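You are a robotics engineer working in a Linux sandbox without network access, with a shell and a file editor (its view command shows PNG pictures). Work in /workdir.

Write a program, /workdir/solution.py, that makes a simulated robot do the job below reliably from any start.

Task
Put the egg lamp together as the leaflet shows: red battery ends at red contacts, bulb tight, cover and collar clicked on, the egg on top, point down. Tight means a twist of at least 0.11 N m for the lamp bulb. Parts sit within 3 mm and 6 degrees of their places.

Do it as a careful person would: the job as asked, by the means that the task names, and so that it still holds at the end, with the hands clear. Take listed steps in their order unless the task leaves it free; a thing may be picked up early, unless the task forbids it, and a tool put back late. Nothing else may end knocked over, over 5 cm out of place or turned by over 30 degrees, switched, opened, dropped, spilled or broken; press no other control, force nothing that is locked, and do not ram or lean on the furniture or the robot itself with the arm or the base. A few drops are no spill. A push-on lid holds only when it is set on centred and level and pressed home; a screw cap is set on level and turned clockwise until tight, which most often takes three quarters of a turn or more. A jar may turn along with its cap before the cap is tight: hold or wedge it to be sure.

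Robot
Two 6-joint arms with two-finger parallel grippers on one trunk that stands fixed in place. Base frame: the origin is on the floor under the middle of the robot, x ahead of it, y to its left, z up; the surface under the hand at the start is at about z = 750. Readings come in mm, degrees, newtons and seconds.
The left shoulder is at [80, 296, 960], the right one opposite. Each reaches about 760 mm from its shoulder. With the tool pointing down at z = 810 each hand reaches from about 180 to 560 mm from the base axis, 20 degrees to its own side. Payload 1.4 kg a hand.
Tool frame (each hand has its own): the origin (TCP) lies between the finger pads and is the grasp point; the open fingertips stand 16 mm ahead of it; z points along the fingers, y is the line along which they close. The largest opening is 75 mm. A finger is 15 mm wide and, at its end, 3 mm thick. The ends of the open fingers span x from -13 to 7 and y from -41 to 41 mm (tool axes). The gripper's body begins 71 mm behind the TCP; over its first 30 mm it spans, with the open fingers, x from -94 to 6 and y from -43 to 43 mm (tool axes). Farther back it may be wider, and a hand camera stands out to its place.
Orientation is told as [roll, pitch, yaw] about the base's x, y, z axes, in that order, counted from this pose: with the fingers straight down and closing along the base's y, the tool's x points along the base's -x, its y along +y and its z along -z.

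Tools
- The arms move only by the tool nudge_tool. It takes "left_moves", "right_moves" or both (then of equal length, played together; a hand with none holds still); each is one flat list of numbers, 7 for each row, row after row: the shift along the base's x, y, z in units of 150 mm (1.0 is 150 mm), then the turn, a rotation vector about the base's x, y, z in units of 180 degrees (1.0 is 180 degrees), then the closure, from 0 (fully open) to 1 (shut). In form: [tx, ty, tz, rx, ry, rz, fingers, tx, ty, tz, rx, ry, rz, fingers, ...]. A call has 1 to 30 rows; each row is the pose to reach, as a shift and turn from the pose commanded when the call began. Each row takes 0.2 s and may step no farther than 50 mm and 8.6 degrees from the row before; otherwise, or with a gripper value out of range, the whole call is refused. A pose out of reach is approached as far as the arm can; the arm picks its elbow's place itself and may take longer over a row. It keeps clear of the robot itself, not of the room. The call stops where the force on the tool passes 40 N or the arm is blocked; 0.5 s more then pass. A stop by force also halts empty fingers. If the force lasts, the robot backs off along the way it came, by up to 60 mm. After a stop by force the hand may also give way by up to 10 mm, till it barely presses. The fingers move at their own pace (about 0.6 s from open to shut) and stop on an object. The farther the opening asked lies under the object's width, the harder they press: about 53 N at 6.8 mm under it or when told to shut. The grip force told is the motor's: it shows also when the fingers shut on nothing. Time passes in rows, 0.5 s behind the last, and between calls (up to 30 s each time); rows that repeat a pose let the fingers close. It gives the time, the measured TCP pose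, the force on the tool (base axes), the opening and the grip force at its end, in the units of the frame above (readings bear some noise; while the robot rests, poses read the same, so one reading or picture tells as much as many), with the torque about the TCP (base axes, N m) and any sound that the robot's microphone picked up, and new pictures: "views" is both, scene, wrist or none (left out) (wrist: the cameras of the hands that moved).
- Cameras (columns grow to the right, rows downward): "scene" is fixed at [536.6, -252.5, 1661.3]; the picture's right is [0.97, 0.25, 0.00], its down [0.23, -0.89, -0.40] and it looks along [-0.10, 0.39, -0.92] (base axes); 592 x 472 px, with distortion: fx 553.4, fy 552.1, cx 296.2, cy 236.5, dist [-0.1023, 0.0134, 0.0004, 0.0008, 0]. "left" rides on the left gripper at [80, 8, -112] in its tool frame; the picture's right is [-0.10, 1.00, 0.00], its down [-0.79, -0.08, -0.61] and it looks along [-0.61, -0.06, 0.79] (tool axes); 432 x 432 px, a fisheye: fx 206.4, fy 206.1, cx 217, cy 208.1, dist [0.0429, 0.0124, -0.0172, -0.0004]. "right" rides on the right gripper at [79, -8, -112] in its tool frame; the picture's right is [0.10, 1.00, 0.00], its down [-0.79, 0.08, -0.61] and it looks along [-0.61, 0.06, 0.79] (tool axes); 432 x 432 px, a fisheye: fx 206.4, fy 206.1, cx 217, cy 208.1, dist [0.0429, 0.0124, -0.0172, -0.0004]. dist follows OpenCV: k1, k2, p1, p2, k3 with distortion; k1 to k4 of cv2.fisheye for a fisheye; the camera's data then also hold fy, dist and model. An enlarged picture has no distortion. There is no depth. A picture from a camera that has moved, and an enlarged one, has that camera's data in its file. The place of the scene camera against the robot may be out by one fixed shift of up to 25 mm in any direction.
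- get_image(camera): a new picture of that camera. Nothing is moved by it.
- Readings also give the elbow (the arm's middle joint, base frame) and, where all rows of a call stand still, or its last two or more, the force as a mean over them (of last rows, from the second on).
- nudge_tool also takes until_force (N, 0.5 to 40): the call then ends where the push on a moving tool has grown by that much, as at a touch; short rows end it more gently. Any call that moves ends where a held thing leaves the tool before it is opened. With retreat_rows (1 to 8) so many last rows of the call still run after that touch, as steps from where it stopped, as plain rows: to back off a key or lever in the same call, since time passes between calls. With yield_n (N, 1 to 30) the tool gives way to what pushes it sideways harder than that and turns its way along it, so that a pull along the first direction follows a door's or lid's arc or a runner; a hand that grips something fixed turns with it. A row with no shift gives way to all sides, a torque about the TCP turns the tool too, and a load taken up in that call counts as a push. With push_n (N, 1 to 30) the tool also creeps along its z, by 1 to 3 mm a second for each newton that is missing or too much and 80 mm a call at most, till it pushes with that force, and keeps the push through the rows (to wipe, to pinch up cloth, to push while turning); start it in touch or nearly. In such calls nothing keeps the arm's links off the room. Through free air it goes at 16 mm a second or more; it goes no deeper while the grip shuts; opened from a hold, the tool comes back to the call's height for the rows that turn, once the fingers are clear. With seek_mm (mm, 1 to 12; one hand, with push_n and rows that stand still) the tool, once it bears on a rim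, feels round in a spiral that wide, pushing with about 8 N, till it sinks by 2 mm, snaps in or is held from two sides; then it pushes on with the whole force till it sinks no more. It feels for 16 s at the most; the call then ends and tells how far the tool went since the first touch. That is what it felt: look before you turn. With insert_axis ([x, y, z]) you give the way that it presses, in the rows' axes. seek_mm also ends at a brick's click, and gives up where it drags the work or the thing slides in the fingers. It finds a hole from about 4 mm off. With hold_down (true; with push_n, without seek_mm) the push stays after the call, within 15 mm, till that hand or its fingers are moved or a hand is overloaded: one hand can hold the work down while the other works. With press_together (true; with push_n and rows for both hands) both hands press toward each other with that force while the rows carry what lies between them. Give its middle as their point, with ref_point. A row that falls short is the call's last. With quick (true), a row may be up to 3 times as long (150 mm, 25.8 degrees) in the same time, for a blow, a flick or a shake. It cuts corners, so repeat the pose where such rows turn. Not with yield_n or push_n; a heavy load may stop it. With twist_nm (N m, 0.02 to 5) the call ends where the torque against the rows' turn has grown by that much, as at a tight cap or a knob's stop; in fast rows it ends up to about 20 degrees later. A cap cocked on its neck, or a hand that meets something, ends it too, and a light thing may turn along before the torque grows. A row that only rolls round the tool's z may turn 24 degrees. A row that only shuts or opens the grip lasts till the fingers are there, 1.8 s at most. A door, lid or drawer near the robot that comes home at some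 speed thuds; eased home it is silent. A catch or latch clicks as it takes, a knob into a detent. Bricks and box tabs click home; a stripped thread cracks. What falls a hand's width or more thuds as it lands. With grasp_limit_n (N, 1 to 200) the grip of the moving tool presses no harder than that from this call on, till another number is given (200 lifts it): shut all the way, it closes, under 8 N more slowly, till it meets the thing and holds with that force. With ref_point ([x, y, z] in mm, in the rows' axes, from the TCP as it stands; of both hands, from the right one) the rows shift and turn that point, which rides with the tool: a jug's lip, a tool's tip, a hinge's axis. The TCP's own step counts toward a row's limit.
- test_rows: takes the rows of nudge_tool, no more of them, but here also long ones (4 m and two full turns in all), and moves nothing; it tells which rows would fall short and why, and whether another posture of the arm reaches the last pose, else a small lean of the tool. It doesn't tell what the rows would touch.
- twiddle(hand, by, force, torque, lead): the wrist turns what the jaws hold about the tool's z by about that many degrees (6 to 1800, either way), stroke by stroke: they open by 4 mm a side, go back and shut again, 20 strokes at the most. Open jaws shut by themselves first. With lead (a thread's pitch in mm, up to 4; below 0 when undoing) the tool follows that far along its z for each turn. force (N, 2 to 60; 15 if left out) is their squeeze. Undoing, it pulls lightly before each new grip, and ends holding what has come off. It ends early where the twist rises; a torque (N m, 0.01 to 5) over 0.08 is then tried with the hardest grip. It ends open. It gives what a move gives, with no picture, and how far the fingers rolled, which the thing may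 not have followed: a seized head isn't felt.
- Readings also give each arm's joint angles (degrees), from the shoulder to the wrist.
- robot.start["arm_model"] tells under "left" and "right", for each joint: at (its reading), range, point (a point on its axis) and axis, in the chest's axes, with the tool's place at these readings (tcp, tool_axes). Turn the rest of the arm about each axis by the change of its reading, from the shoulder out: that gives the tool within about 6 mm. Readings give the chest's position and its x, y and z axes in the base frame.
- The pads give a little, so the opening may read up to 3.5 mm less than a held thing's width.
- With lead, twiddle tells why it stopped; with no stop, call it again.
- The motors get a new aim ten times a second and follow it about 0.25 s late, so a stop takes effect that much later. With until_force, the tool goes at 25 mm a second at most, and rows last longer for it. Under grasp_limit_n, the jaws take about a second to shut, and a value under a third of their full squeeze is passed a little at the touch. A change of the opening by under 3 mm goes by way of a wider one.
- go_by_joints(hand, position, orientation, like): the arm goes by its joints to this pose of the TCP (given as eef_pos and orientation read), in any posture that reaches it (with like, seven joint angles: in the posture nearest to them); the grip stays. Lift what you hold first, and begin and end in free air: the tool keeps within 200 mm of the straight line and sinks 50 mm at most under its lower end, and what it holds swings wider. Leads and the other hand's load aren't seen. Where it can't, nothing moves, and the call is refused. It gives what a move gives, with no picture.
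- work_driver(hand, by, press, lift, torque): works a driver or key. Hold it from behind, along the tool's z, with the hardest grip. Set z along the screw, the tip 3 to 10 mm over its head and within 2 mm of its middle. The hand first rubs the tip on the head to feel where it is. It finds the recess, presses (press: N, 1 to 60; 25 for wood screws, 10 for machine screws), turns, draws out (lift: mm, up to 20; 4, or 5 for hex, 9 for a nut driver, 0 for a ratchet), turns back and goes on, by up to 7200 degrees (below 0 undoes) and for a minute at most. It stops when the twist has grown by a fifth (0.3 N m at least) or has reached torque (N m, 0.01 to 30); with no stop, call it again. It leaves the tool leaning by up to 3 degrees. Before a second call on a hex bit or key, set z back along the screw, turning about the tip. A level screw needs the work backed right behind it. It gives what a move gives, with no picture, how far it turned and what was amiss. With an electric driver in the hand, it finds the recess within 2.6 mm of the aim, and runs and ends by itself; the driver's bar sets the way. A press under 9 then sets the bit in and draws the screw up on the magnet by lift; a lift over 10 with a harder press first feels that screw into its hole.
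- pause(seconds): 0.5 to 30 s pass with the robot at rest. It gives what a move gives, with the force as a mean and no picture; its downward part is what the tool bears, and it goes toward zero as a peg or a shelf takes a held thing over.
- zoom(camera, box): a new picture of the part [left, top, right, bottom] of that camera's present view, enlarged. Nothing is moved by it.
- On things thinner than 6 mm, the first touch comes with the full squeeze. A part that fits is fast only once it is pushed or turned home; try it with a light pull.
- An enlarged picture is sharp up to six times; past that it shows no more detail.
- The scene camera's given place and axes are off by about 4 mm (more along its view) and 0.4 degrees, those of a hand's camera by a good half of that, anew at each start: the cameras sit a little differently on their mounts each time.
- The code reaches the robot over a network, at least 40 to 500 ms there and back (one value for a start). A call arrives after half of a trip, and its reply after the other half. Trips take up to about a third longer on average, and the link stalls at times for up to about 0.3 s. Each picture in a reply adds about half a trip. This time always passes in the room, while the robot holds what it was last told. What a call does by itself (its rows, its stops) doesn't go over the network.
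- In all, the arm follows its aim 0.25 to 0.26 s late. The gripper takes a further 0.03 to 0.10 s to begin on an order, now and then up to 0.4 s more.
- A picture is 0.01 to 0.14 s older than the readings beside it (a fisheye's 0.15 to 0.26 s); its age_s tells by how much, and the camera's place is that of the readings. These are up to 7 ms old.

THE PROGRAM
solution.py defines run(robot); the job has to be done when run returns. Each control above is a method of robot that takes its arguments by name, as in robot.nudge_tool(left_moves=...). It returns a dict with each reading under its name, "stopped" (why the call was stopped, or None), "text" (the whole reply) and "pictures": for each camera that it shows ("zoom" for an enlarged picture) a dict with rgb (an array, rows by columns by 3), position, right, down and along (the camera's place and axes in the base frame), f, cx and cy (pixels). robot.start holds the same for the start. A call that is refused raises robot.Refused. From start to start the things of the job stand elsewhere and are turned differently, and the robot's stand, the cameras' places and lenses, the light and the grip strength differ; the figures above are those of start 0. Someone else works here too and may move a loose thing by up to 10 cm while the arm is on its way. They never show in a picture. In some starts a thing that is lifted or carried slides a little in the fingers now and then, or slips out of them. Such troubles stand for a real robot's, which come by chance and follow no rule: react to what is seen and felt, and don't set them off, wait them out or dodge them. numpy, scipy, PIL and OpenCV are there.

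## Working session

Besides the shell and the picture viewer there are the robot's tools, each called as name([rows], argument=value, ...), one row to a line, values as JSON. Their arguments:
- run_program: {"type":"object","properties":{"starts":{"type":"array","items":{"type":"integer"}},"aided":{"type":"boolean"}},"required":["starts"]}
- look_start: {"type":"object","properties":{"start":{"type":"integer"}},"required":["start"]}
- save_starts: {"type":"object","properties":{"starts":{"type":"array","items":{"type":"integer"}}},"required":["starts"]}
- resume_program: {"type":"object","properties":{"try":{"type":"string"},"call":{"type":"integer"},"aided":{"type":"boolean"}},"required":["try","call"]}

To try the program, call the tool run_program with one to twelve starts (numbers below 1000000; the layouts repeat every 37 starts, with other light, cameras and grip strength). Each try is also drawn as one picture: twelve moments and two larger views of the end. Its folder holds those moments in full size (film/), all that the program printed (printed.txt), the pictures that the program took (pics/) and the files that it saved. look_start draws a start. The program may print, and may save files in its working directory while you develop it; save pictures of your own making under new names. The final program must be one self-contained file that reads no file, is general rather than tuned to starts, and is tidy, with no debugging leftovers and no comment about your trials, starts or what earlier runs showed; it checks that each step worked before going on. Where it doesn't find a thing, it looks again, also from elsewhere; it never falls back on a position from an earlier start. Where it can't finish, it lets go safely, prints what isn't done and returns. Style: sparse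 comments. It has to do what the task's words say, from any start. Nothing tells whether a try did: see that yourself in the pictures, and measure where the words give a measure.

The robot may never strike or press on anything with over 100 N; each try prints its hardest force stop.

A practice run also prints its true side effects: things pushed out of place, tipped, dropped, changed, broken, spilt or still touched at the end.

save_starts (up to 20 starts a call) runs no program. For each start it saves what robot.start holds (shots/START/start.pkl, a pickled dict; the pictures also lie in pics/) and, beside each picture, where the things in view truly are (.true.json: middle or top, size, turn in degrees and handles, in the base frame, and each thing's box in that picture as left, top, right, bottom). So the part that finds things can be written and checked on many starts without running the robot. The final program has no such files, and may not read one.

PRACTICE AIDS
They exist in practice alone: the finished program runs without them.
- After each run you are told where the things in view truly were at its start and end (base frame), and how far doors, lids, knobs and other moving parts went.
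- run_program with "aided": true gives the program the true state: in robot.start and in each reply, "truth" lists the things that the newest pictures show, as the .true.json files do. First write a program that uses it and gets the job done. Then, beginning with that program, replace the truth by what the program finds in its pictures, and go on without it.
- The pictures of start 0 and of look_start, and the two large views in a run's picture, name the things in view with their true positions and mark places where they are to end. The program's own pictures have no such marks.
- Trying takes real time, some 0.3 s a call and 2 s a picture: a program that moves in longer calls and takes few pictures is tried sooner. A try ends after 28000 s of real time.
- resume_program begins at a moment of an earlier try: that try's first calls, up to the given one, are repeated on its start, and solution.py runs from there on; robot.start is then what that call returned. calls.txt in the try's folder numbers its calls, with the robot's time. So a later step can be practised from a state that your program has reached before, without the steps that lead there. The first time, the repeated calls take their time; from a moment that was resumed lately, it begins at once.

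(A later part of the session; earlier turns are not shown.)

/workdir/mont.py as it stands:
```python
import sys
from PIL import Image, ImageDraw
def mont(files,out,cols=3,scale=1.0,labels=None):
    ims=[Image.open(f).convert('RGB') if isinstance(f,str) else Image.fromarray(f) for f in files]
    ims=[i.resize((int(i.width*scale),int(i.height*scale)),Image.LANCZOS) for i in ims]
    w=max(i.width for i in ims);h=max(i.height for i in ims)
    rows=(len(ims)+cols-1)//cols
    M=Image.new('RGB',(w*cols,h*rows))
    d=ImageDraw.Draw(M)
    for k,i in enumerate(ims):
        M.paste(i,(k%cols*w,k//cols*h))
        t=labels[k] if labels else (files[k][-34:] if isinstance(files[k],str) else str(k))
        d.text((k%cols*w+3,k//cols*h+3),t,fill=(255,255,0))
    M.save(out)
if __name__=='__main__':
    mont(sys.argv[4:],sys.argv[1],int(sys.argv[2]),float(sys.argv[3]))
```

View /workdir/tmp/a.png

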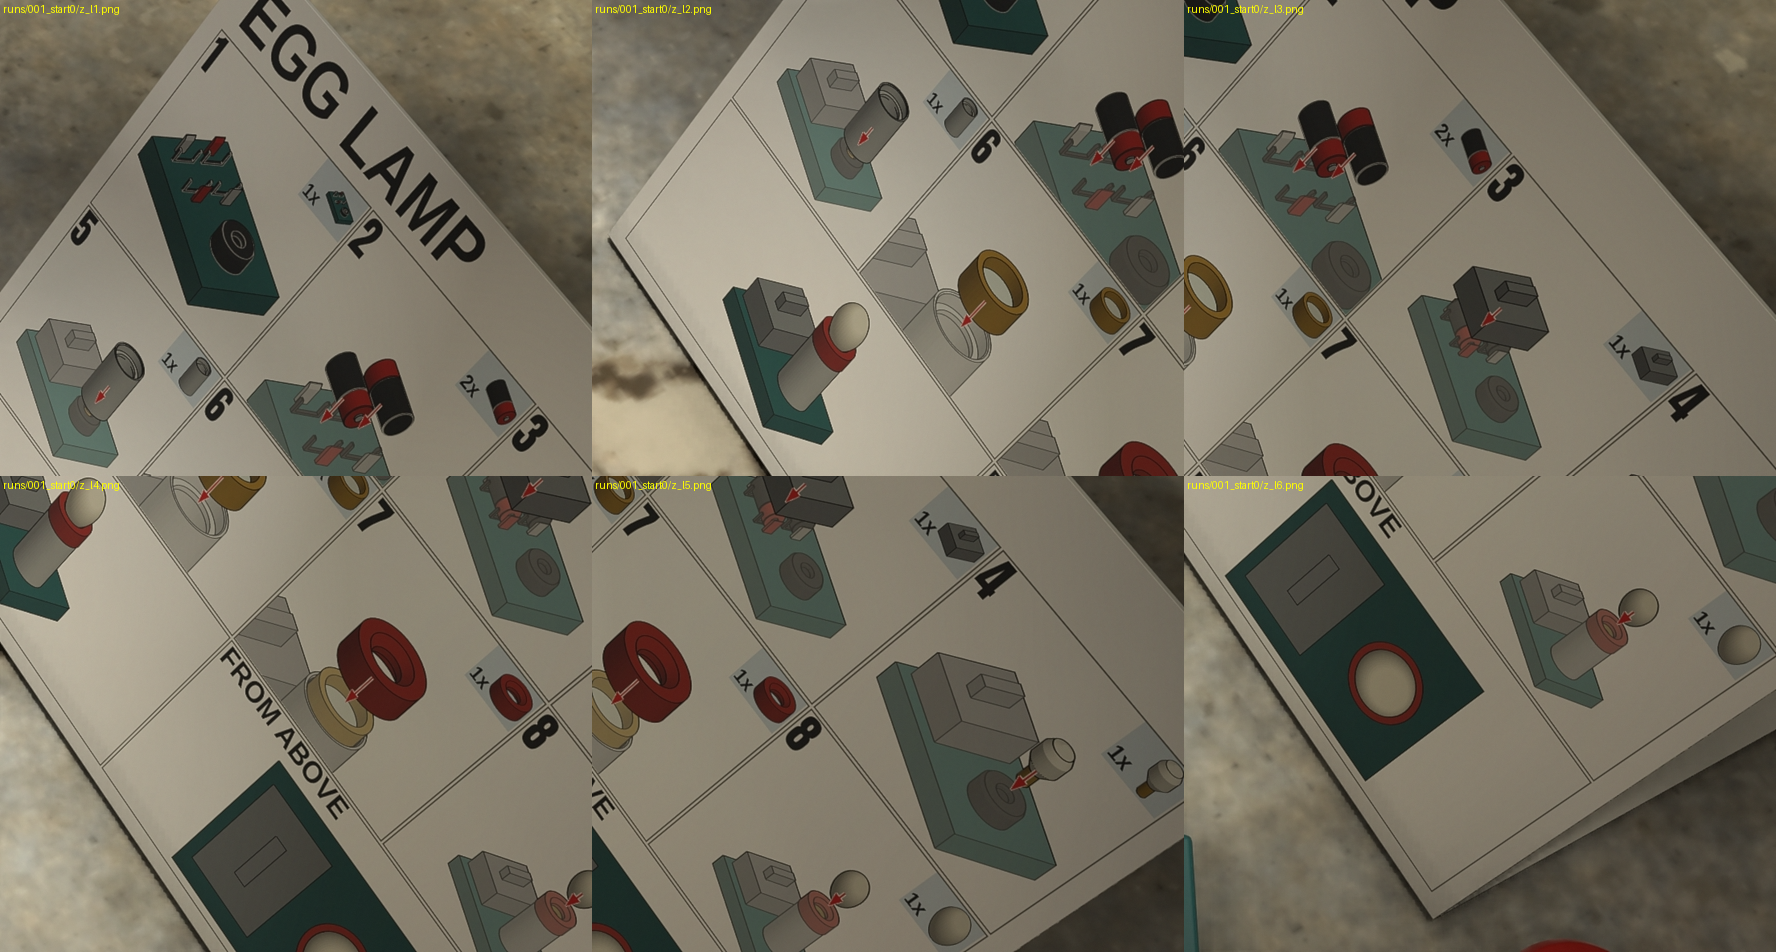

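View /workdir/tmp/b.png

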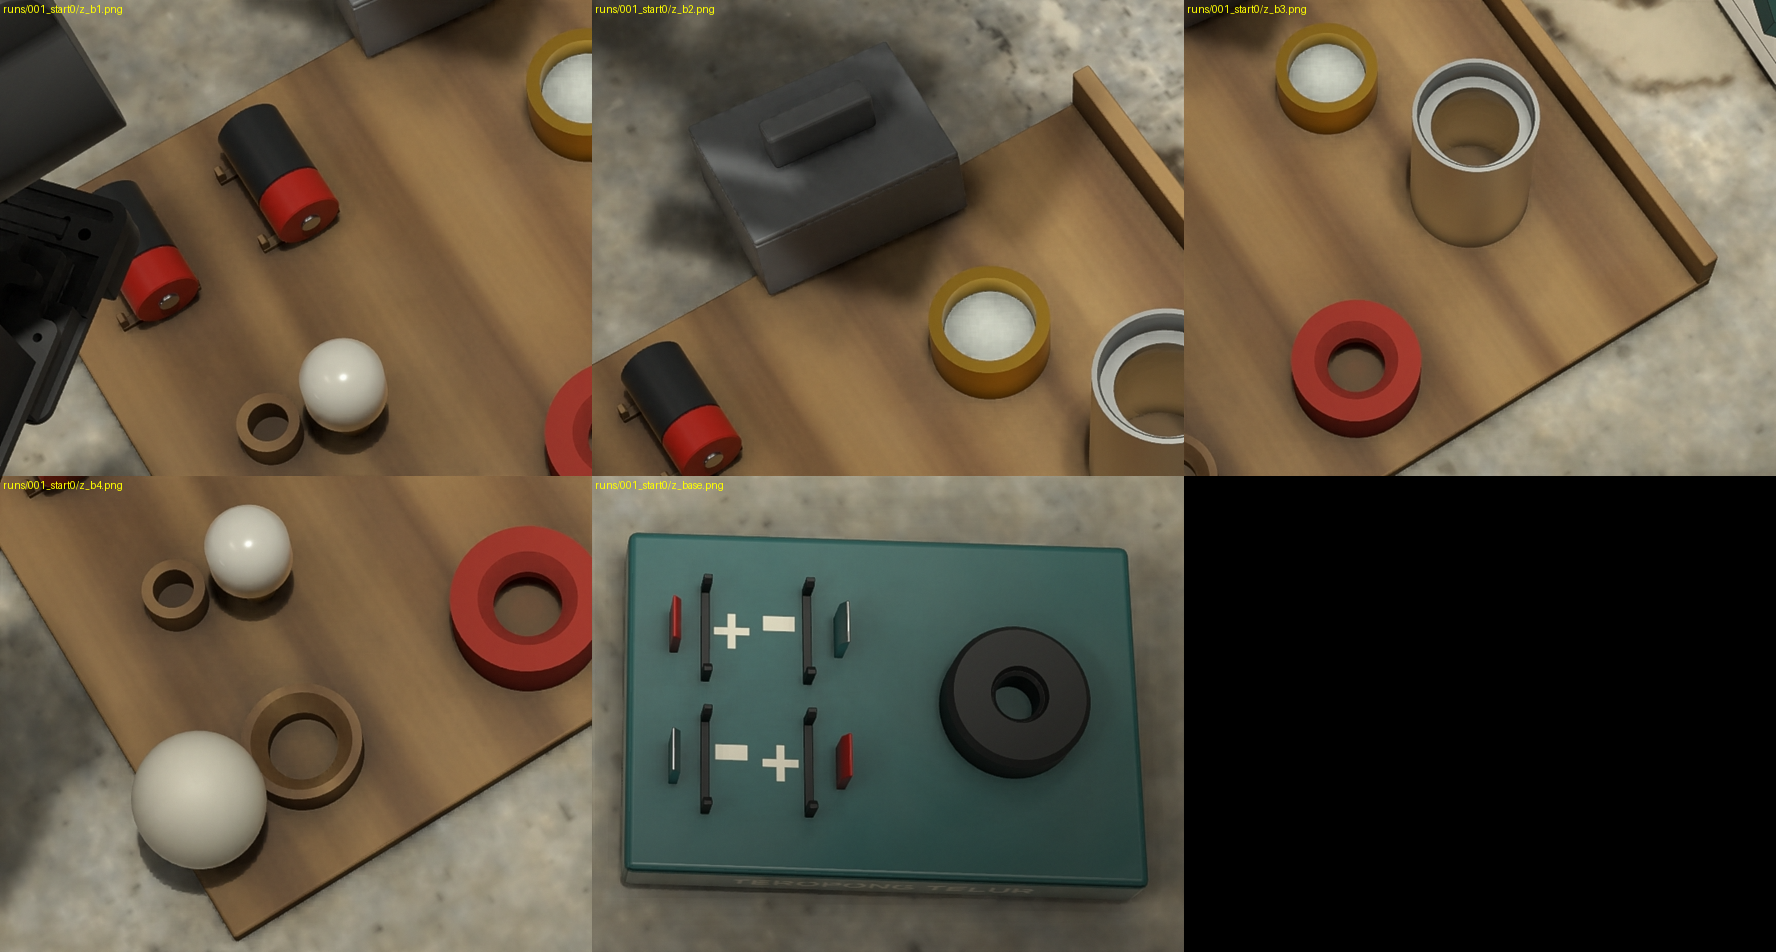

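View /workdir/tmp/c.png

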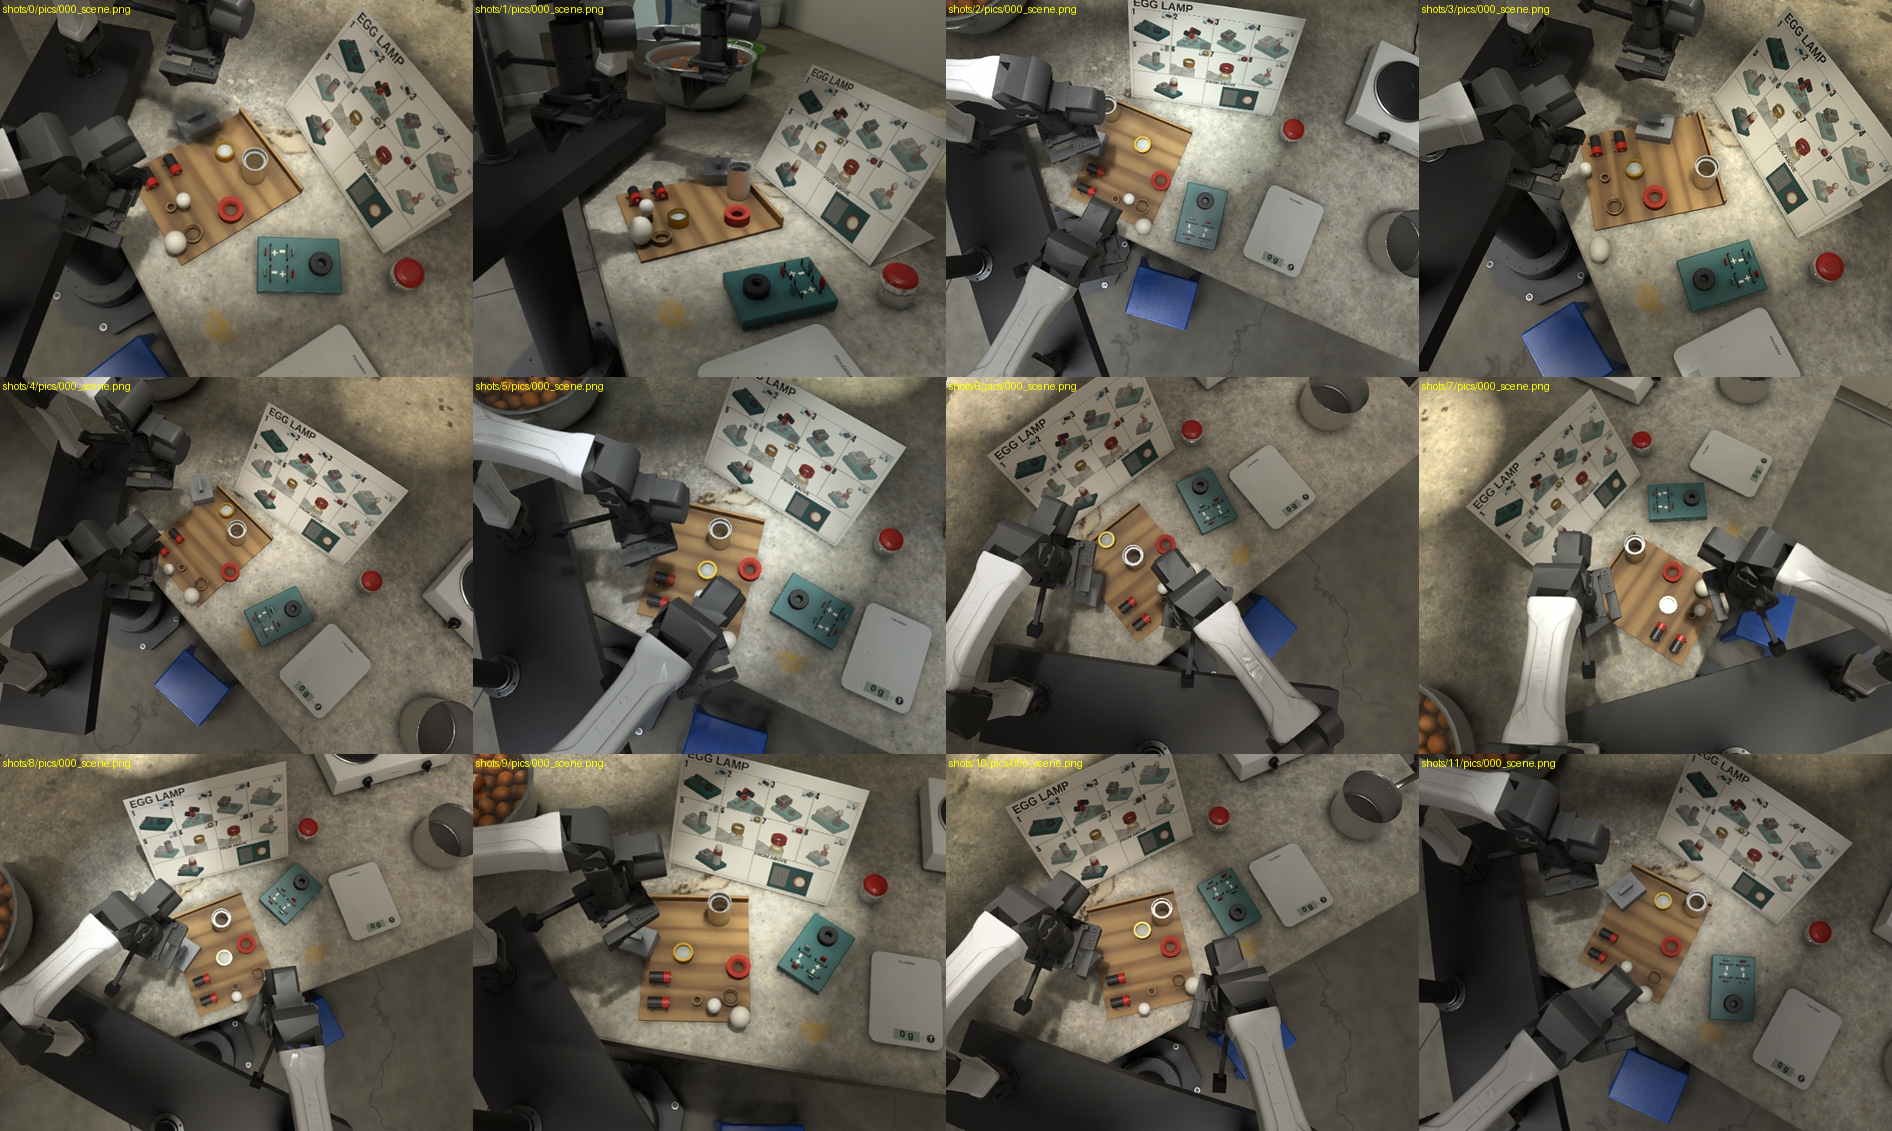

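```bash
cd /workdir; cat > tab.py <<'E'
import json,pickle,glob,numpy as np,collections,sys
D=collections.defaultdict(list)
for s in range(37):
    try: st=pickle.load(open(f'shots/{s}/start.pkl','rb'))
    except: continue
    seen={}
    for c in('scene','left','right'):
        for t in json.load(open(f'shots/{s}/pics/000_{c}.true.json'))['things']:
            seen[(t['name'],tuple(t['centre']))]=t
    for t in seen.values(): D[t['name']].append((s,t))
    p=st['pictures']['scene']
    print(s,p['position'],p['along'],p['f'],p['rgb'].shape,st['left_eef_pos'],st['right_eef_pos'],st['chest position'],st['pictures']['left']['f'],st['pictures']['left']['rgb'].shape,st['pictures']['left'].get('model'))
for n,l in D.items():
    print(n)
    print('; '.join(f"{s}:{[int(x) for x in t['centre']]} {'' if t['size']==l[0][1]['size'] else t['size']} y{int(t['yaw'])} t{t['tilt']}" for s,t in l))
E
python3 tab.py
```

```text
0 [ 536.6 -252.5 1661.3] [-0.0981  0.3865 -0.9171] 553.4 (472, 592, 3) [312.5, 243.2, 1000.2] [263.1, -73.8, 979.1] [0.1, 0.0, 960.1] 206.4 (432, 432, 3) fisheye
1 [ 713.7 -605.  1305.3] [-0.327   0.7813 -0.5316] 532.2 (472, 592, 3) [343.7, 242.2, 978.8] [258.0, -88.7, 1006.6] [-0.2, 0.0, 960.0] 206.4 (432, 432, 3) fisheye
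2 [ 458.4 -128.2 1738.5] [ 0.0482  0.124  -0.9911] 440.6 (472, 592, 3) [293.2, 161.7, 1031.0] [263.8, -73.2, 979.1] [-0.0, 0.2, 960.1] 206.4 (432, 432, 3) fisheye
3 [ 573.6 -222.5 1656. ] [-0.1232  0.3571 -0.9259] 516.7 (472, 592, 3) [345.3, 276.2, 979.4] [269.8, -30.6, 979.6] [0.1, 0.0, 959.9] 206.4 (432, 432, 3) fisheye
4 [ 537.1 -189.7 1692.9] [-0.0133  0.2563 -0.9665] 400.0 (472, 592, 3) [279.9, 184.0, 1029.6] [267.3, -58.3, 978.9] [0.1, -0.1, 960.0] 206.4 (432, 432, 3) fisheye
5 [ 350.8 -170.3 1686.8] [ 0.1099  0.3011 -0.9472] 492.6 (472, 592, 3) [301.6, 143.1, 979.2] [315.5, -110.5, 979.1] [0.1, 0.2, 960.0] 206.4 (432, 432, 3) fisheye
6 [ 310.8  -24.4 1712.1] [ 0.1537  0.0201 -0.9879] 426.6 (472, 592, 3) [325.6, 222.9, 979.2] [270.6, -43.9, 979.0] [-0.0, 0.0, 960.0] 206.4 (432, 432, 3) fisheye
7 [ 216.4  101.2 1704.5] [ 0.2741 -0.0736 -0.9589] 439.6 (472, 592, 3) [330.0, 217.1, 979.2] [262.7, -77.6, 978.9] [-0.0, 0.1, 960.0] 206.4 (432, 432, 3) fisheye
8 [ 339.    -5.6 1726.2] [ 0.1407  0.0682 -0.9877] 407.5 (472, 592, 3) [338.7, 204.8, 979.1] [314.0, -116.7, 979.1] [-0.1, -0.1, 960.0] 206.4 (432, 432, 3) fisheye
9 [ 247.1 -217.6 1762.8] [ 0.2304  0.3253 -0.9171] 573.8 (472, 592, 3) [281.5, 181.3, 1019.6] [283.9, -426.7, 977.5] [0.1, 0.1, 959.9] 206.4 (432, 432, 3) fisheye
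10 [ 325.   -67.  1686.7] [ 0.2151  0.0657 -0.9744] 435.0 (472, 592, 3) [340.4, 200.2, 979.1] [312.3, -120.0, 979.3] [-0.1, -0.0, 959.9] 206.4 (432, 432, 3) fisheye
11 [ 419.3 -163.9 1700.3] [ 0.0448  0.1807 -0.9825] 446.3 (472, 592, 3) [293.8, 161.5, 1023.5] [296.3, -151.8, 1016.1] [0.1, -0.1, 959.9] 206.4 (432, 432, 3) fisheye
12 [ 805.7 -555.9 1846.9] [-0.2332  0.5261 -0.8178] 573.8 (472, 592, 3) [306.7, 248.1, 1013.2] [263.6, -72.3, 1021.4] [0.1, -0.1, 960.0] 206.4 (432, 432, 3) fisheye
13 [ 432.1    8.5 1708. ] [ 0.033   0.1138 -0.993 ] 430.8 (472, 592, 3) [267.5, 291.8, 978.7] [273.1, -11.8, 979.6] [-0.2, -0.2, 960.1] 206.4 (432, 432, 3) fisheye
14 [ 559.6 -219.3 1698.7] [ 0.0336  0.2729 -0.9615] 419.9 (472, 592, 3) [295.2, 155.9, 979.0] [268.1, -56.6, 978.9] [0.1, 0.0, 960.2] 206.4 (432, 432, 3) fisheye
15 [ 236.8  -56.4 1701.8] [ 0.266   0.0243 -0.9637] 473.4 (472, 592, 3) [276.6, 189.6, 1018.1] [313.4, -119.2, 979.1] [0.0, 0.0, 960.0] 206.4 (432, 432, 3) fisheye
16 [ 457.6  -43.9 1716.2] [-0.0153  0.177  -0.9841] 464.1 (472, 592, 3) [328.5, 273.7, 979.0] [273.4, -24.9, 979.1] [-0.0, 0.1, 960.0] 206.4 (432, 432, 3) fisheye
17 [ 301.4  -58.7 1717.4] [ 0.1823  0.0847 -0.9796] 432.0 (472, 592, 3) [333.9, 210.9, 979.2] [263.0, -73.9, 979.0] [0.1, -0.0, 959.9] 206.4 (432, 432, 3) fisheye
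18 [ 334.6 -109.3 1697.6] [ 0.0759  0.1971 -0.9774] 491.5 (472, 592, 3) [320.1, 231.2, 979.4] [262.1, -74.4, 979.5] [0.1, -0.1, 959.9] 206.4 (432, 432, 3) fisheye
19 [ 204.3 -247.3 2023.6] [ 0.1863  0.2696 -0.9448] 573.8 (472, 592, 3) [295.8, 157.9, 1021.5] [269.1, -54.8, 979.0] [-0.1, -0.1, 960.1] 206.4 (432, 432, 3) fisheye
egg lamp base
0:[619, -14, 774]  y12 t0; 1:[642, -62, 774]  y-142 t0; 2:[540, -84, 774]  y56 t0; 3:[658, -38, 774]  y-144 t0; 4:[642, -97, 774]  y29 t0; 5:[652, -78, 774]  y128 t0; 6:[634, -54, 774]  y34 t0; 7:[653, -72, 774]  y-102 t0; 8:[695, -25, 774]  y-19 t0; 9:[682, -31, 774]  y18 t0; 10:[668, -84, 774]  y-134 t0; 11:[643, -142, 774]  y-108 t0; 12:[708, -8, 774]  y34 t0; 13:[598, 13, 774]  y164 t0; 14:[646, -102, 774]  y-160 t0; 15:[591, -92, 774]  y47 t0; 16:[602, -1, 774]  y71 t0; 17:[679, -50, 774]  y162 t0; 18:[595, -75, 774]  y-120 t0; 19:[608, -43, 774]  y166 t0
battery
0:[261, 97, 774]  y-43 t11; 0:[302, 141, 774]  y-43 t11; 1:[262, 91, 774]  y-46 t11; 1:[305, 133, 774]  y-46 t11; 2:[269, 98, 774]  y-44 t11; 2:[311, 141, 774]  y-44 t11; 3:[282, 160, 774]  y-58 t11; 3:[333, 191, 774]  y-58 t11; 4:[283, 84, 774]  y-44 t11; 4:[325, 128, 774]  y-44 t11; 5:[314, 67, 774]  y-34 t11; 5:[347, 117, 774]  y-34 t11; 6:[269, 80, 774]  y-43 t11; 6:[310, 124, 774]  y-43 t11; 7:[257, 42, 774]  y-47 t11; 7:[301, 83, 774]  y-47 t11; 8:[299, 57, 774]  y-43 t11; 8:[340, 101, 774]  y-43 t11; 9:[313, 81, 774]  y-37 t11; 9:[348, 129, 774]  y-37 t11; 10:[318, 113, 774]  y-59 t11; 10:[370, 144, 774]  y-59 t11; 11:[319, 24, 774]  y-42 t11; 11:[359, 69, 774]  y-42 t11; 12:[356, 108, 774]  y-45 t11; 12:[398, 150, 774]  y-45 t11; 13:[290, 204, 774]  y-44 t11; 13:[331, 248, 774]  y-44 t11; 14:[320, 72, 774]  y-45 t11; 14:[363, 115, 774]  y-45 t11; 15:[301, 29, 774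]  y-41 t11; 15:[340, 74, 774]  y-41 t11; 16:[283, 144, 774]  y-36 t11; 16:[319, 193, 774]  y-36 t11; 17:[288, 77, 774]  y-48 t11; 17:[333, 117, 774]  y-48 t11; 18:[244, 70, 774]  y-45 t11; 18:[287, 113, 774]  y-45 t11; 19:[249, 72, 774]  y-45 t11; 19:[292, 115, 774]  y-45 t11
lamp chimney
0:[482, 169, 797]  y32 t0; 1:[471, 209, 797]  y-40 t0; 2:[405, 287, 797]  y-91 t0; 3:[553, 169, 797]  y127 t0; 4:[508, 136, 797]  y54 t0; 5:[508, 169, 797]  y62 t0; 6:[438, 120, 797]  y76 t0; 7:[530, 84, 797]  y-33 t0; 8:[520, 123, 797]  y-102 t0; 9:[551, 182, 797]  y49 t0; 10:[574, 79, 797]  y-59 t0; 11:[600, 91, 797]  y-147 t0; 12:[583, 147, 797]  y-50 t0; 13:[580, 253, 797]  y-1 t0; 14:[554, 101, 797]  y131 t0; 15:[580, 99, 797]  y55 t0; 16:[541, 235, 797]  y177 t0; 17:[553, 107, 797]  y-164 t0; 18:[515, 89, 797]  y76 t0; 19:[523, 91, 797]  y179 t0
lens
0:[406, 205, 769]  y-117 t0; 1:[390, 56, 769]  y121 t0; 2:[458, 163, 769]  y112 t0; 3:[392, 135, 769]  y-22 t0; 4:[471, 223, 769]  y-74 t0; 5:[451, 101, 769]  y143 t0; 6:[482, 210, 769]  y100 t0; 7:[361, 38, 769]  y60 t0; 8:[427, 71, 769]  y-43 t0; 9:[424, 148, 769]  y-113 t0; 10:[517, 120, 769]  y-149 t0; 11:[521, 129, 769]  y53 t0; 12:[484, 117, 769]  y-45 t0; 13:[375, 378, 766]  y166 t14; 14:[283, 181, 761]  y-76 t0; 15:[515, 148, 769]  y-9 t0; 16:[473, 286, 769]  y139 t0; 17:[465, 145, 769]  y95 t0; 18:[438, 127, 769]  y-136 t0; 19:[381, 121, 769]  y94 t0
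white duck egg
0:[365, -34, 789]  y70 t0; 1:[352, -34, 789]  y100 t0; 2:[383, -56, 789]  y161 t0; 3:[387, -72, 772]  y67 t76; 4:[390, -56, 789]  y32 t0; 5:[434, -78, 781]  y107 t0; 6:[426, -44, 789]  y87 t0; 7:[378, -63, 790]  y-47 t0; 8:[431, -80, 789]  y-43 t0; 9:[436, -53, 789]  y57 t0; 10:[412, -56, 789]  y138 t0; 11:[413, -106, 789]  y152 t0; 12:[525, 1, 789]  y-124 t0; 13:[418, 107, 790]  y-44 t0; 14:[550, -186, 772]  y100 t76; 15:[433, -62, 790]  y-41 t0; 16:[422, 64, 790]  y-36 t0; 17:[410, -79, 789]  y-98 t0; 18:[425, -160, 772]  y-58 t76; 19:[371, -89, 789]  y42 t0
battery cover
0:[325, 260, 781]  y-49 t8; 1:[396, 268, 784]  y-156 t0; 2:[319, 224, 783]  y-129 t9; 3:[400, 258, 784]  y-81 t0; 4:[387, 289, 782]  y15 t6; 5:[343, 226, 782]  y-91 t6; 6:[341, 237, 783]  y83 t8; 7:[374, 251, 781]  y20 t6; 8:[385, 185, 784]  y-98 t0; 9:[351, 237, 782]  y33 t7; 10:[405, 252, 781]  y-26 t6; 11:[430, 177, 784]  y-63 t0; 12:[346, 309, 776]  y124 t0; 13:[472, 317, 784]  y37 t0; 14:[491, 179, 784]  y-68 t0; 15:[374, 223, 781]  y85 t6; 16:[363, 358, 782]  y122 t8; 17:[382, 268, 781]  y177 t5; 18:[344, 253, 782]  y130 t10; 19:[328, 232, 783]  y-99 t7
lamp bulb
0:[355, 58, 784]  y56 t0; 1:[326, 35, 784]  y-46 t0; 2:[372, 28, 784]  y149 t0; 3:[289, 87, 784]  y103 t0; 4:[317, 18, 784]  y-152 t0; 5:[412, 39, 784]  y38 t0; 6:[366, 34, 784]  y-23 t0; 7:[323, -36, 784]  y-35 t0; 8:[342, -11, 784]  y-163 t0; 9:[405, 0, 784]  y30 t0; 10:[319, 46, 784]  y-156 t0; 11:[387, -27, 784]  y-42 t0; 12:[438, 67, 784]  y-10 t0; 13:[356, 151, 784]  y-44 t0; 14:[367, -39, 776]  y144 t0; 15:[344, -50, 784]  y-161 t0; 16:[331, 88, 784]  y4 t0; 17:[350, 18, 784]  y-48 t0; 18:[363, -1, 784]  y121 t0; 19:[329, 31, 784]  y-123 t0
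rubber collar
0:[455, 70, 769]  y-43 t0; 1:[502, 114, 769]  y169 t0; 2:[471, 48, 769]  y115 t0; 3:[462, 83, 769]  y-58 t0; 4:[495, 25, 769]  y-69 t0; 5:[550, 69, 769]  y-31 t0; 6:[490, 44, 769]  y73 t0; 7:[448, 1, 769]  y-47 t0; 8:[493, 31, 769]  y-43 t0; 9:[508, 46, 769]  y-108 t0; 10:[496, 33, 769]  y-59 t0; 11:[513, 2, 769]  y-42 t0; 12:[548, 74, 769]  y-45 t0; 13:[483, 176, 769]  y-44 t0; 14:[472, 38, 769]  y-110 t0; 15:[491, 66, 769]  y-35 t0; 16:[478, 141, 769]  y-36 t0; 17:[440, 45, 769]  y105 t0; 18:[457, 19, 769]  y55 t0; 19:[442, 39, 769]  y-45 t0
lamp parts board
0:[400, 128, 765]  y-43 t0; 1:[402, 116, 765]  y-46 t0; 2:[408, 127, 765]  y-44 t0; 3:[424, 154, 765]  y-58 t0; 4:[422, 114, 765]  y-44 t0; 5:[446, 120, 765]  y-34 t0; 6:[408, 111, 765]  y-43 t0; 7:[397, 63, 765]  y-47 t0; 8:[437, 89, 765]  y-43 t0; 9:[447, 128, 765]  y-37 t0; 10:[460, 104, 765]  y-59 t0; 11:[457, 59, 765]  y-42 t0; 12:[495, 134, 765]  y-45 t0; 13:[429, 234, 765]  y-44 t0; 14:[460, 99, 765]  y-45 t0; 15:[438, 66, 765]  y-41 t0; 16:[417, 192, 765]  y-36 t0; 17:[429, 95, 765]  y-48 t0; 18:[384, 97, 765]  y-45 t0; 19:[389, 99, 765]  y-45 t0
egg lamp leaflet
0:[723, 276, 883]  y-48 t0; 1:[689, 287, 883]  y-41 t0; 3:[722, 320, 883]  y-45 t0; 6:[707, 273, 883]  y-44 t0; 7:[732, 234, 883]  y-54 t0; 8:[746, 255, 883]  y-49 t0; 10:[761, 289, 883]  y-44 t0; 16:[744, 378, 883]  y-46 t0; 18:[676, 242, 883]  y-54 t0; 19:[655, 270, 883]  y-57 t0
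```

look_start(start=3)

```text
clock: 0.0
left_eef_pos: [345.3, 276.2, 979.4]
left_orientation: [0.4, 0.3, -0.1]
left_wrist_force: [0.7, -0.3, -0.3]
left_wrist_torque: [0.0, -0.01, 0.03]
left_width: 75.0
left_gripper_force: 0.0
left_joint angles: [4.3, 13.0, 0.0, 90.2, 77.1, 90.4, 4.2]
left_elbow: [137.7, 295.1, 1216.3]
right_eef_pos: [269.8, -30.6, 979.6]
right_orientation: [-0.2, 0.4, 0.3]
right_wrist_force: [-0.9, -0.4, -0.4]
right_wrist_torque: [0.0, -0.02, 0.0]
right_width: 74.9
right_gripper_force: 0.1
right_joint angles: [46.6, 22.3, 0.0, 78.0, 80.1, 89.9, 46.4]
right_elbow: [140.3, -211.5, 1203.3]
chest position: [0.1, 0.0, 959.9]
chest axes: [[1.0, 0.0004, 0.0], [-0.0004, 1.0, 0.0], [0.0, 0.0, 1.0]]
pictures: runs/003_start3/pics/000_scene.png, runs/003_start3/pics/000_right.png, runs/003_start3/pics/000_left.png
```

View /workdir/runs/003_start3/pics/000_scene.png

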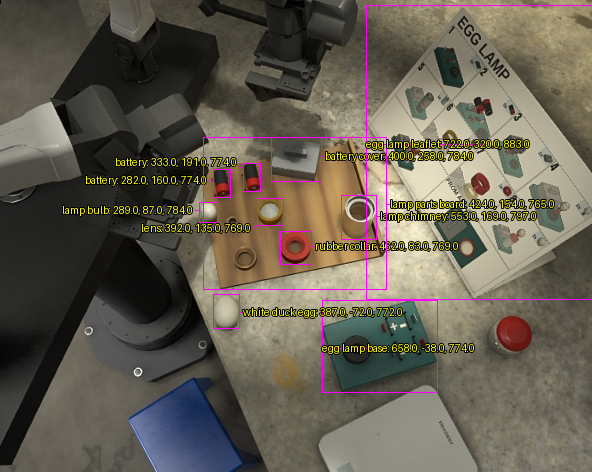

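```bash
cd /workdir; python3 mont.py tmp/c.png 4 0.8 $(for i in $(seq 12 19); do echo shots/$i/pics/000_scene.png; done); python3 mont.py tmp/d.png 4 1 shots/{0,3,14,18}/pics/000_{left,right}.png
```

```text
(no output)
```

View /workdir/tmp/c.png

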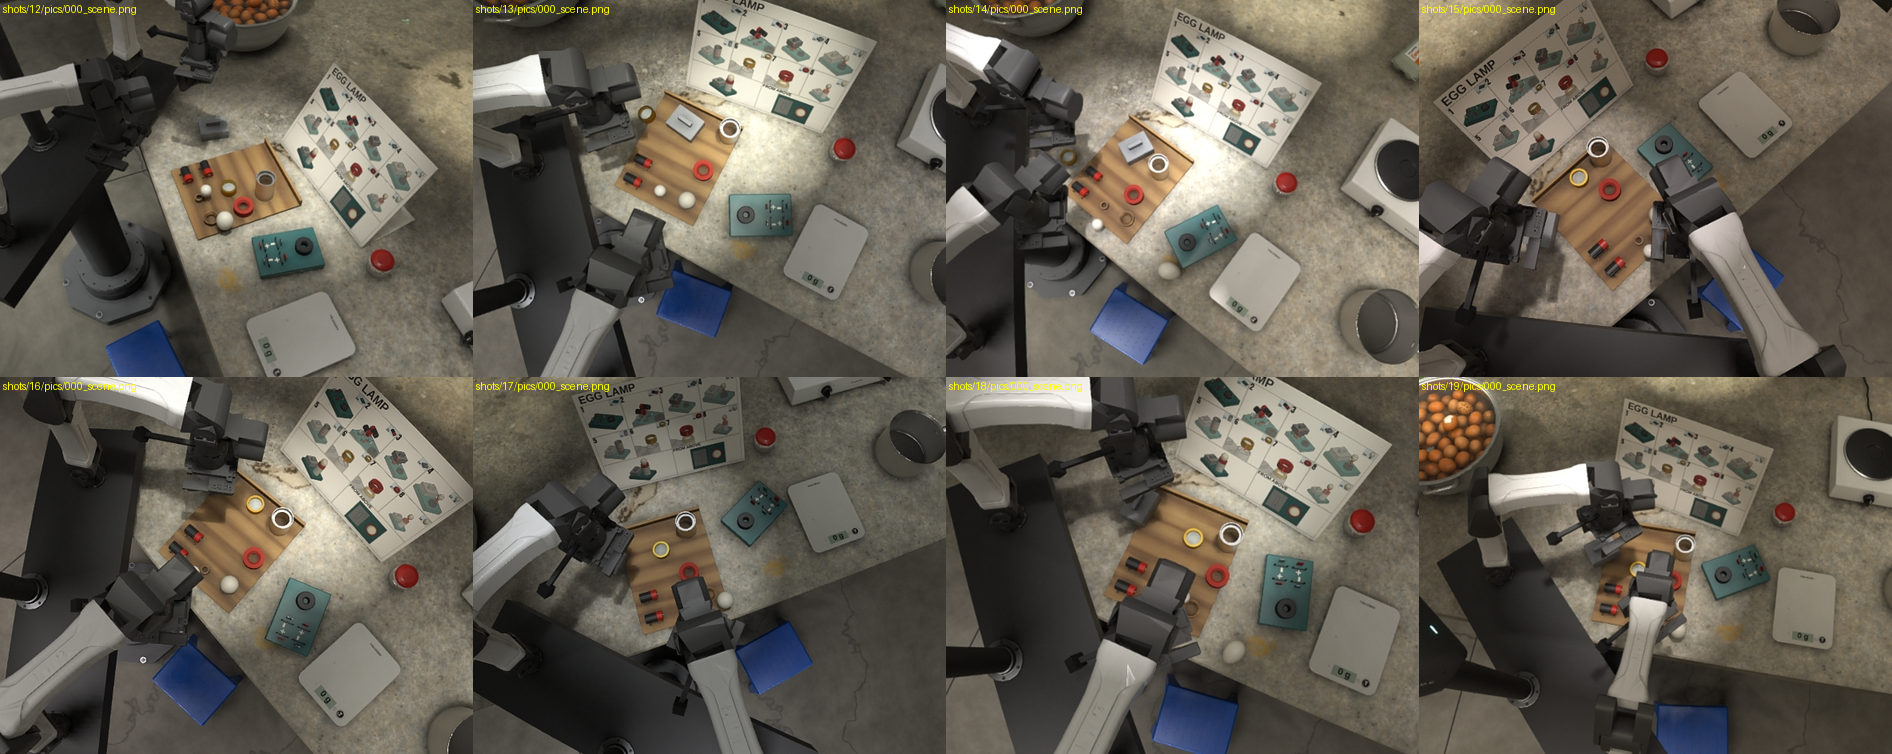

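View /workdir/tmp/d.png

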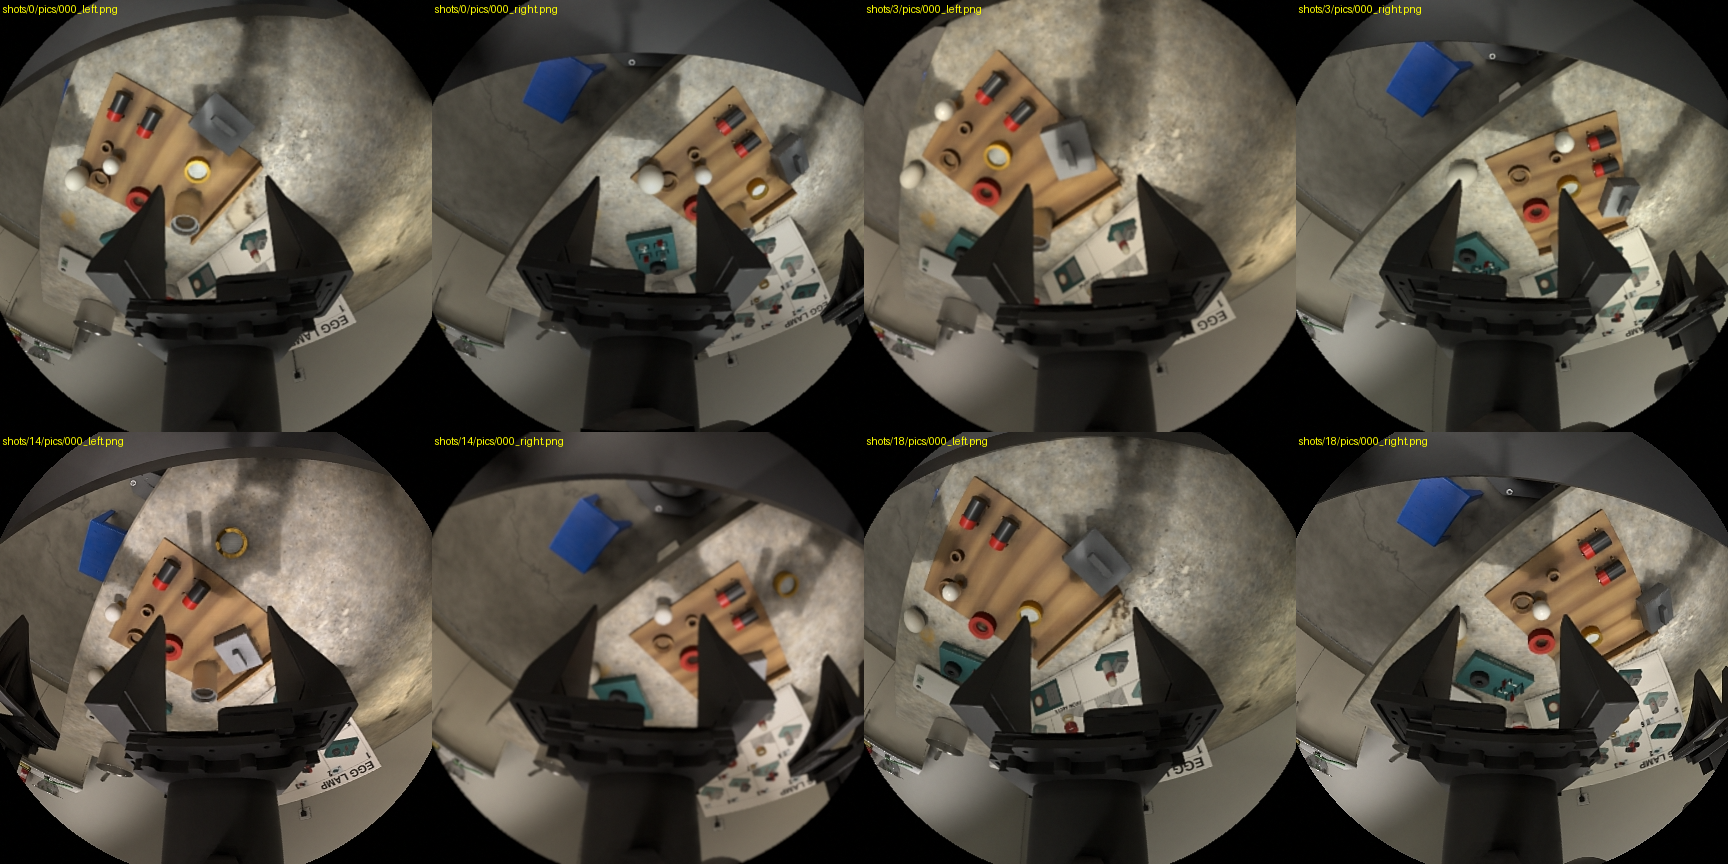

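```bash
cd /workdir; cat > k0.py <<'E'
import pickle,numpy as np
from scipy.spatial.transform import Rotation as Rot
np.set_printoptions(precision=2,suppress=True,linewidth=160)
for h in('left','right'):
    A=[]
    for s in range(20):
        st=pickle.load(open(f'shots/{s}/start.pkl','rb'))
        m=st['arm_model'][h]
        P=np.array(m['point']+[m['tcp']],float);X=np.array(m['axis']+m['tool_axes'],float)
        goal=[0,0,0,90,90,90,0]
        for j in range(7):
            if j==2: continue
            R=Rot.from_rotvec(X[j]/np.linalg.norm(X[j])*np.radians(goal[j]-m['at'][j])).as_matrix()
            P[j+1:]=(P[j+1:]-P[j])@R.T+P[j];X[j+1:]=X[j+1:]@R.T
        A.append(np.r_[P,X*100])
    A=np.array(A);print(h);print(np.c_[A.mean(0),A.std(0)])
for s in range(8):
    st=pickle.load(open(f'shots/{s}/start.pkl','rb'))
    for h in('left','right'):
        p=st['pictures'][h]
        R=Rot.from_euler('xyz',st[h+'_orientation'],degrees=True).as_matrix()@np.diag([-1,1,-1])
        C=np.array([p['right'],p['down'],p['along']]).T
        print(s,h,R.T@(p['position']-np.array(st[h+'_eef_pos'])),Rot.from_matrix(R.T@C).as_euler('xyz',degrees=True),p['f'],p['fy'],p['cx'],p['cy'],p['dist'])
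E
python3 k0.py
```

```text
left
[[  60.    300.    -40.9     0.      0.      0.  ]
 [  80.    299.98   -0.      0.02    0.03    0.  ]
 [  80.    299.98   -0.      0.02    0.03    0.  ]
 [  79.99  299.97  264.      0.03    0.03    0.03]
 [ 325.01  299.97  324.      0.04    0.05    0.03]
 [ 364.5   299.99  250.      0.04    0.03    0.03]
 [ 324.98  300.    214.7     0.03    0.04    0.03]
 [ 280.99  300.     83.71    0.03    0.04    0.03]
 [   0.      0.   -100.      0.      0.      0.  ]
 [   0.    100.      0.      0.01    0.      0.  ]
 [   0.      0.      0.      0.      0.      0.  ]
 [   0.    100.     -0.      0.01    0.      0.  ]
 [   0.    100.     -0.      0.01    0.      0.  ]
 [ 100.     -0.     -0.      0.      0.01    0.01]
 [   0.     -0.    100.      0.01    0.01    0.  ]
 [-100.      0.      0.      0.      0.01    0.01]
 [   0.    100.     -0.      0.01    0.      0.01]
 [  -0.      0.   -100.      0.01    0.01    0.  ]]
right
[[  60.   -300.    -40.9     0.      0.      0.  ]
 [  79.99 -299.97   -0.      0.03    0.03    0.  ]
 [  79.99 -299.97   -0.      0.03    0.03    0.  ]
 [  80.   -299.98  264.      0.03    0.03    0.03]
 [ 325.01 -299.97  323.99    0.03    0.03    0.03]
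 [ 364.49 -300.    249.99    0.02    0.03    0.03]
 [ 325.01 -300.    214.71    0.03    0.04    0.03]
 [ 281.01 -300.01   83.7     0.04    0.04    0.03]
 [   0.      0.    100.      0.      0.      0.  ]
 [  -0.    100.      0.      0.01    0.      0.  ]
 [   0.      0.      0.      0.      0.      0.  ]
 [  -0.    100.     -0.      0.01    0.      0.  ]
 [  -0.    100.     -0.      0.01    0.      0.  ]
 [-100.     -0.      0.      0.      0.01    0.01]
 [  -0.      0.   -100.      0.01    0.01    0.  ]
 [-100.     -0.      0.      0.      0.01    0.01]
 [  -0.    100.      0.      0.01    0.      0.01]
 [  -0.      0.   -100.      0.01    0.01    0.  ]]
0 left [  78.83    7.11 -112.05] [-37.68  -0.12  95.65] 206.4 206.1 217.0 208.1 [ 0.04  0.01 -0.02 -0.  ]
0 right [  79.66   -6.85 -112.42] [-37.67  -0.17  84.42] 206.4 206.1 217.0 208.1 [ 0.04  0.01 -0.02 -0.  ]
1 left [  78.36    8.43 -111.82] [-37.61  -0.06  95.59] 206.4 206.1 217.0 208.1 [ 0.04  0.01 -0.02 -0.  ]
1 right [  80.64   -6.99 -112.67] [-37.61  -0.01  84.45] 206.4 206.1 217.0 208.1 [ 0.04  0.01 -0.02 -0.  ]
2 left [  78.86    8.58 -111.7 ] [-37.84   0.05  95.54] 206.4 206.1 217.0 208.1 [ 0.04  0.01 -0.02 -0.  ]
2 right [  80.37   -7.99 -112.43] [-37.84   0.03  84.39] 206.4 206.1 217.0 208.1 [ 0.04  0.01 -0.02 -0.  ]
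3 left [  79.6     7.14 -111.94] [-37.73   0.08  95.56] 206.4 206.1 217.0 208.1 [ 0.04  0.01 -0.02 -0.  ]
3 right [  79.02   -7.28 -112.43] [-37.81   0.12  84.32] 206.4 206.1 217.0 208.1 [ 0.04  0.01 -0.02 -0.  ]
4 left [  80.33    7.21 -111.97] [-37.75  -0.    95.54] 206.4 206.1 217.0 208.1 [ 0.04  0.01 -0.02 -0.  ]
4 right [  78.94   -7.37 -112.65] [-37.76  -0.04  84.41] 206.4 206.1 217.0 208.1 [ 0.04  0.01 -0.02 -0.  ]
5 left [  79.52    6.96 -111.87] [-37.72  -0.02  95.59] 206.4 206.1 217.0 208.1 [ 0.04  0.01 -0.02 -0.  ]
5 right [  78.93   -7.04 -112.6 ] [-37.68  -0.01  84.47] 206.4 206.1 217.0 208.1 [ 0.04  0.01 -0.02 -0.  ]
6 left [  80.24    7.74 -111.71] [-37.77   0.05  95.59] 206.4 206.1 217.0 208.1 [ 0.04  0.01 -0.02 -0.  ]
6 right [  78.96   -8.3  -112.26] [-37.77  -0.02  84.35] 206.4 206.1 217.0 208.1 [ 0.04  0.01 -0.02 -0.  ]
7 left [  79.52    8.8  -111.75] [-37.75  -0.03  95.51] 206.4 206.1 217.0 208.1 [ 0.04  0.01 -0.02 -0.  ]
7 right [  80.17   -8.34 -112.64] [-37.74   0.03  84.35] 206.4 206.1 217.0 208.1 [ 0.04  0.01 -0.02 -0.  ]
```

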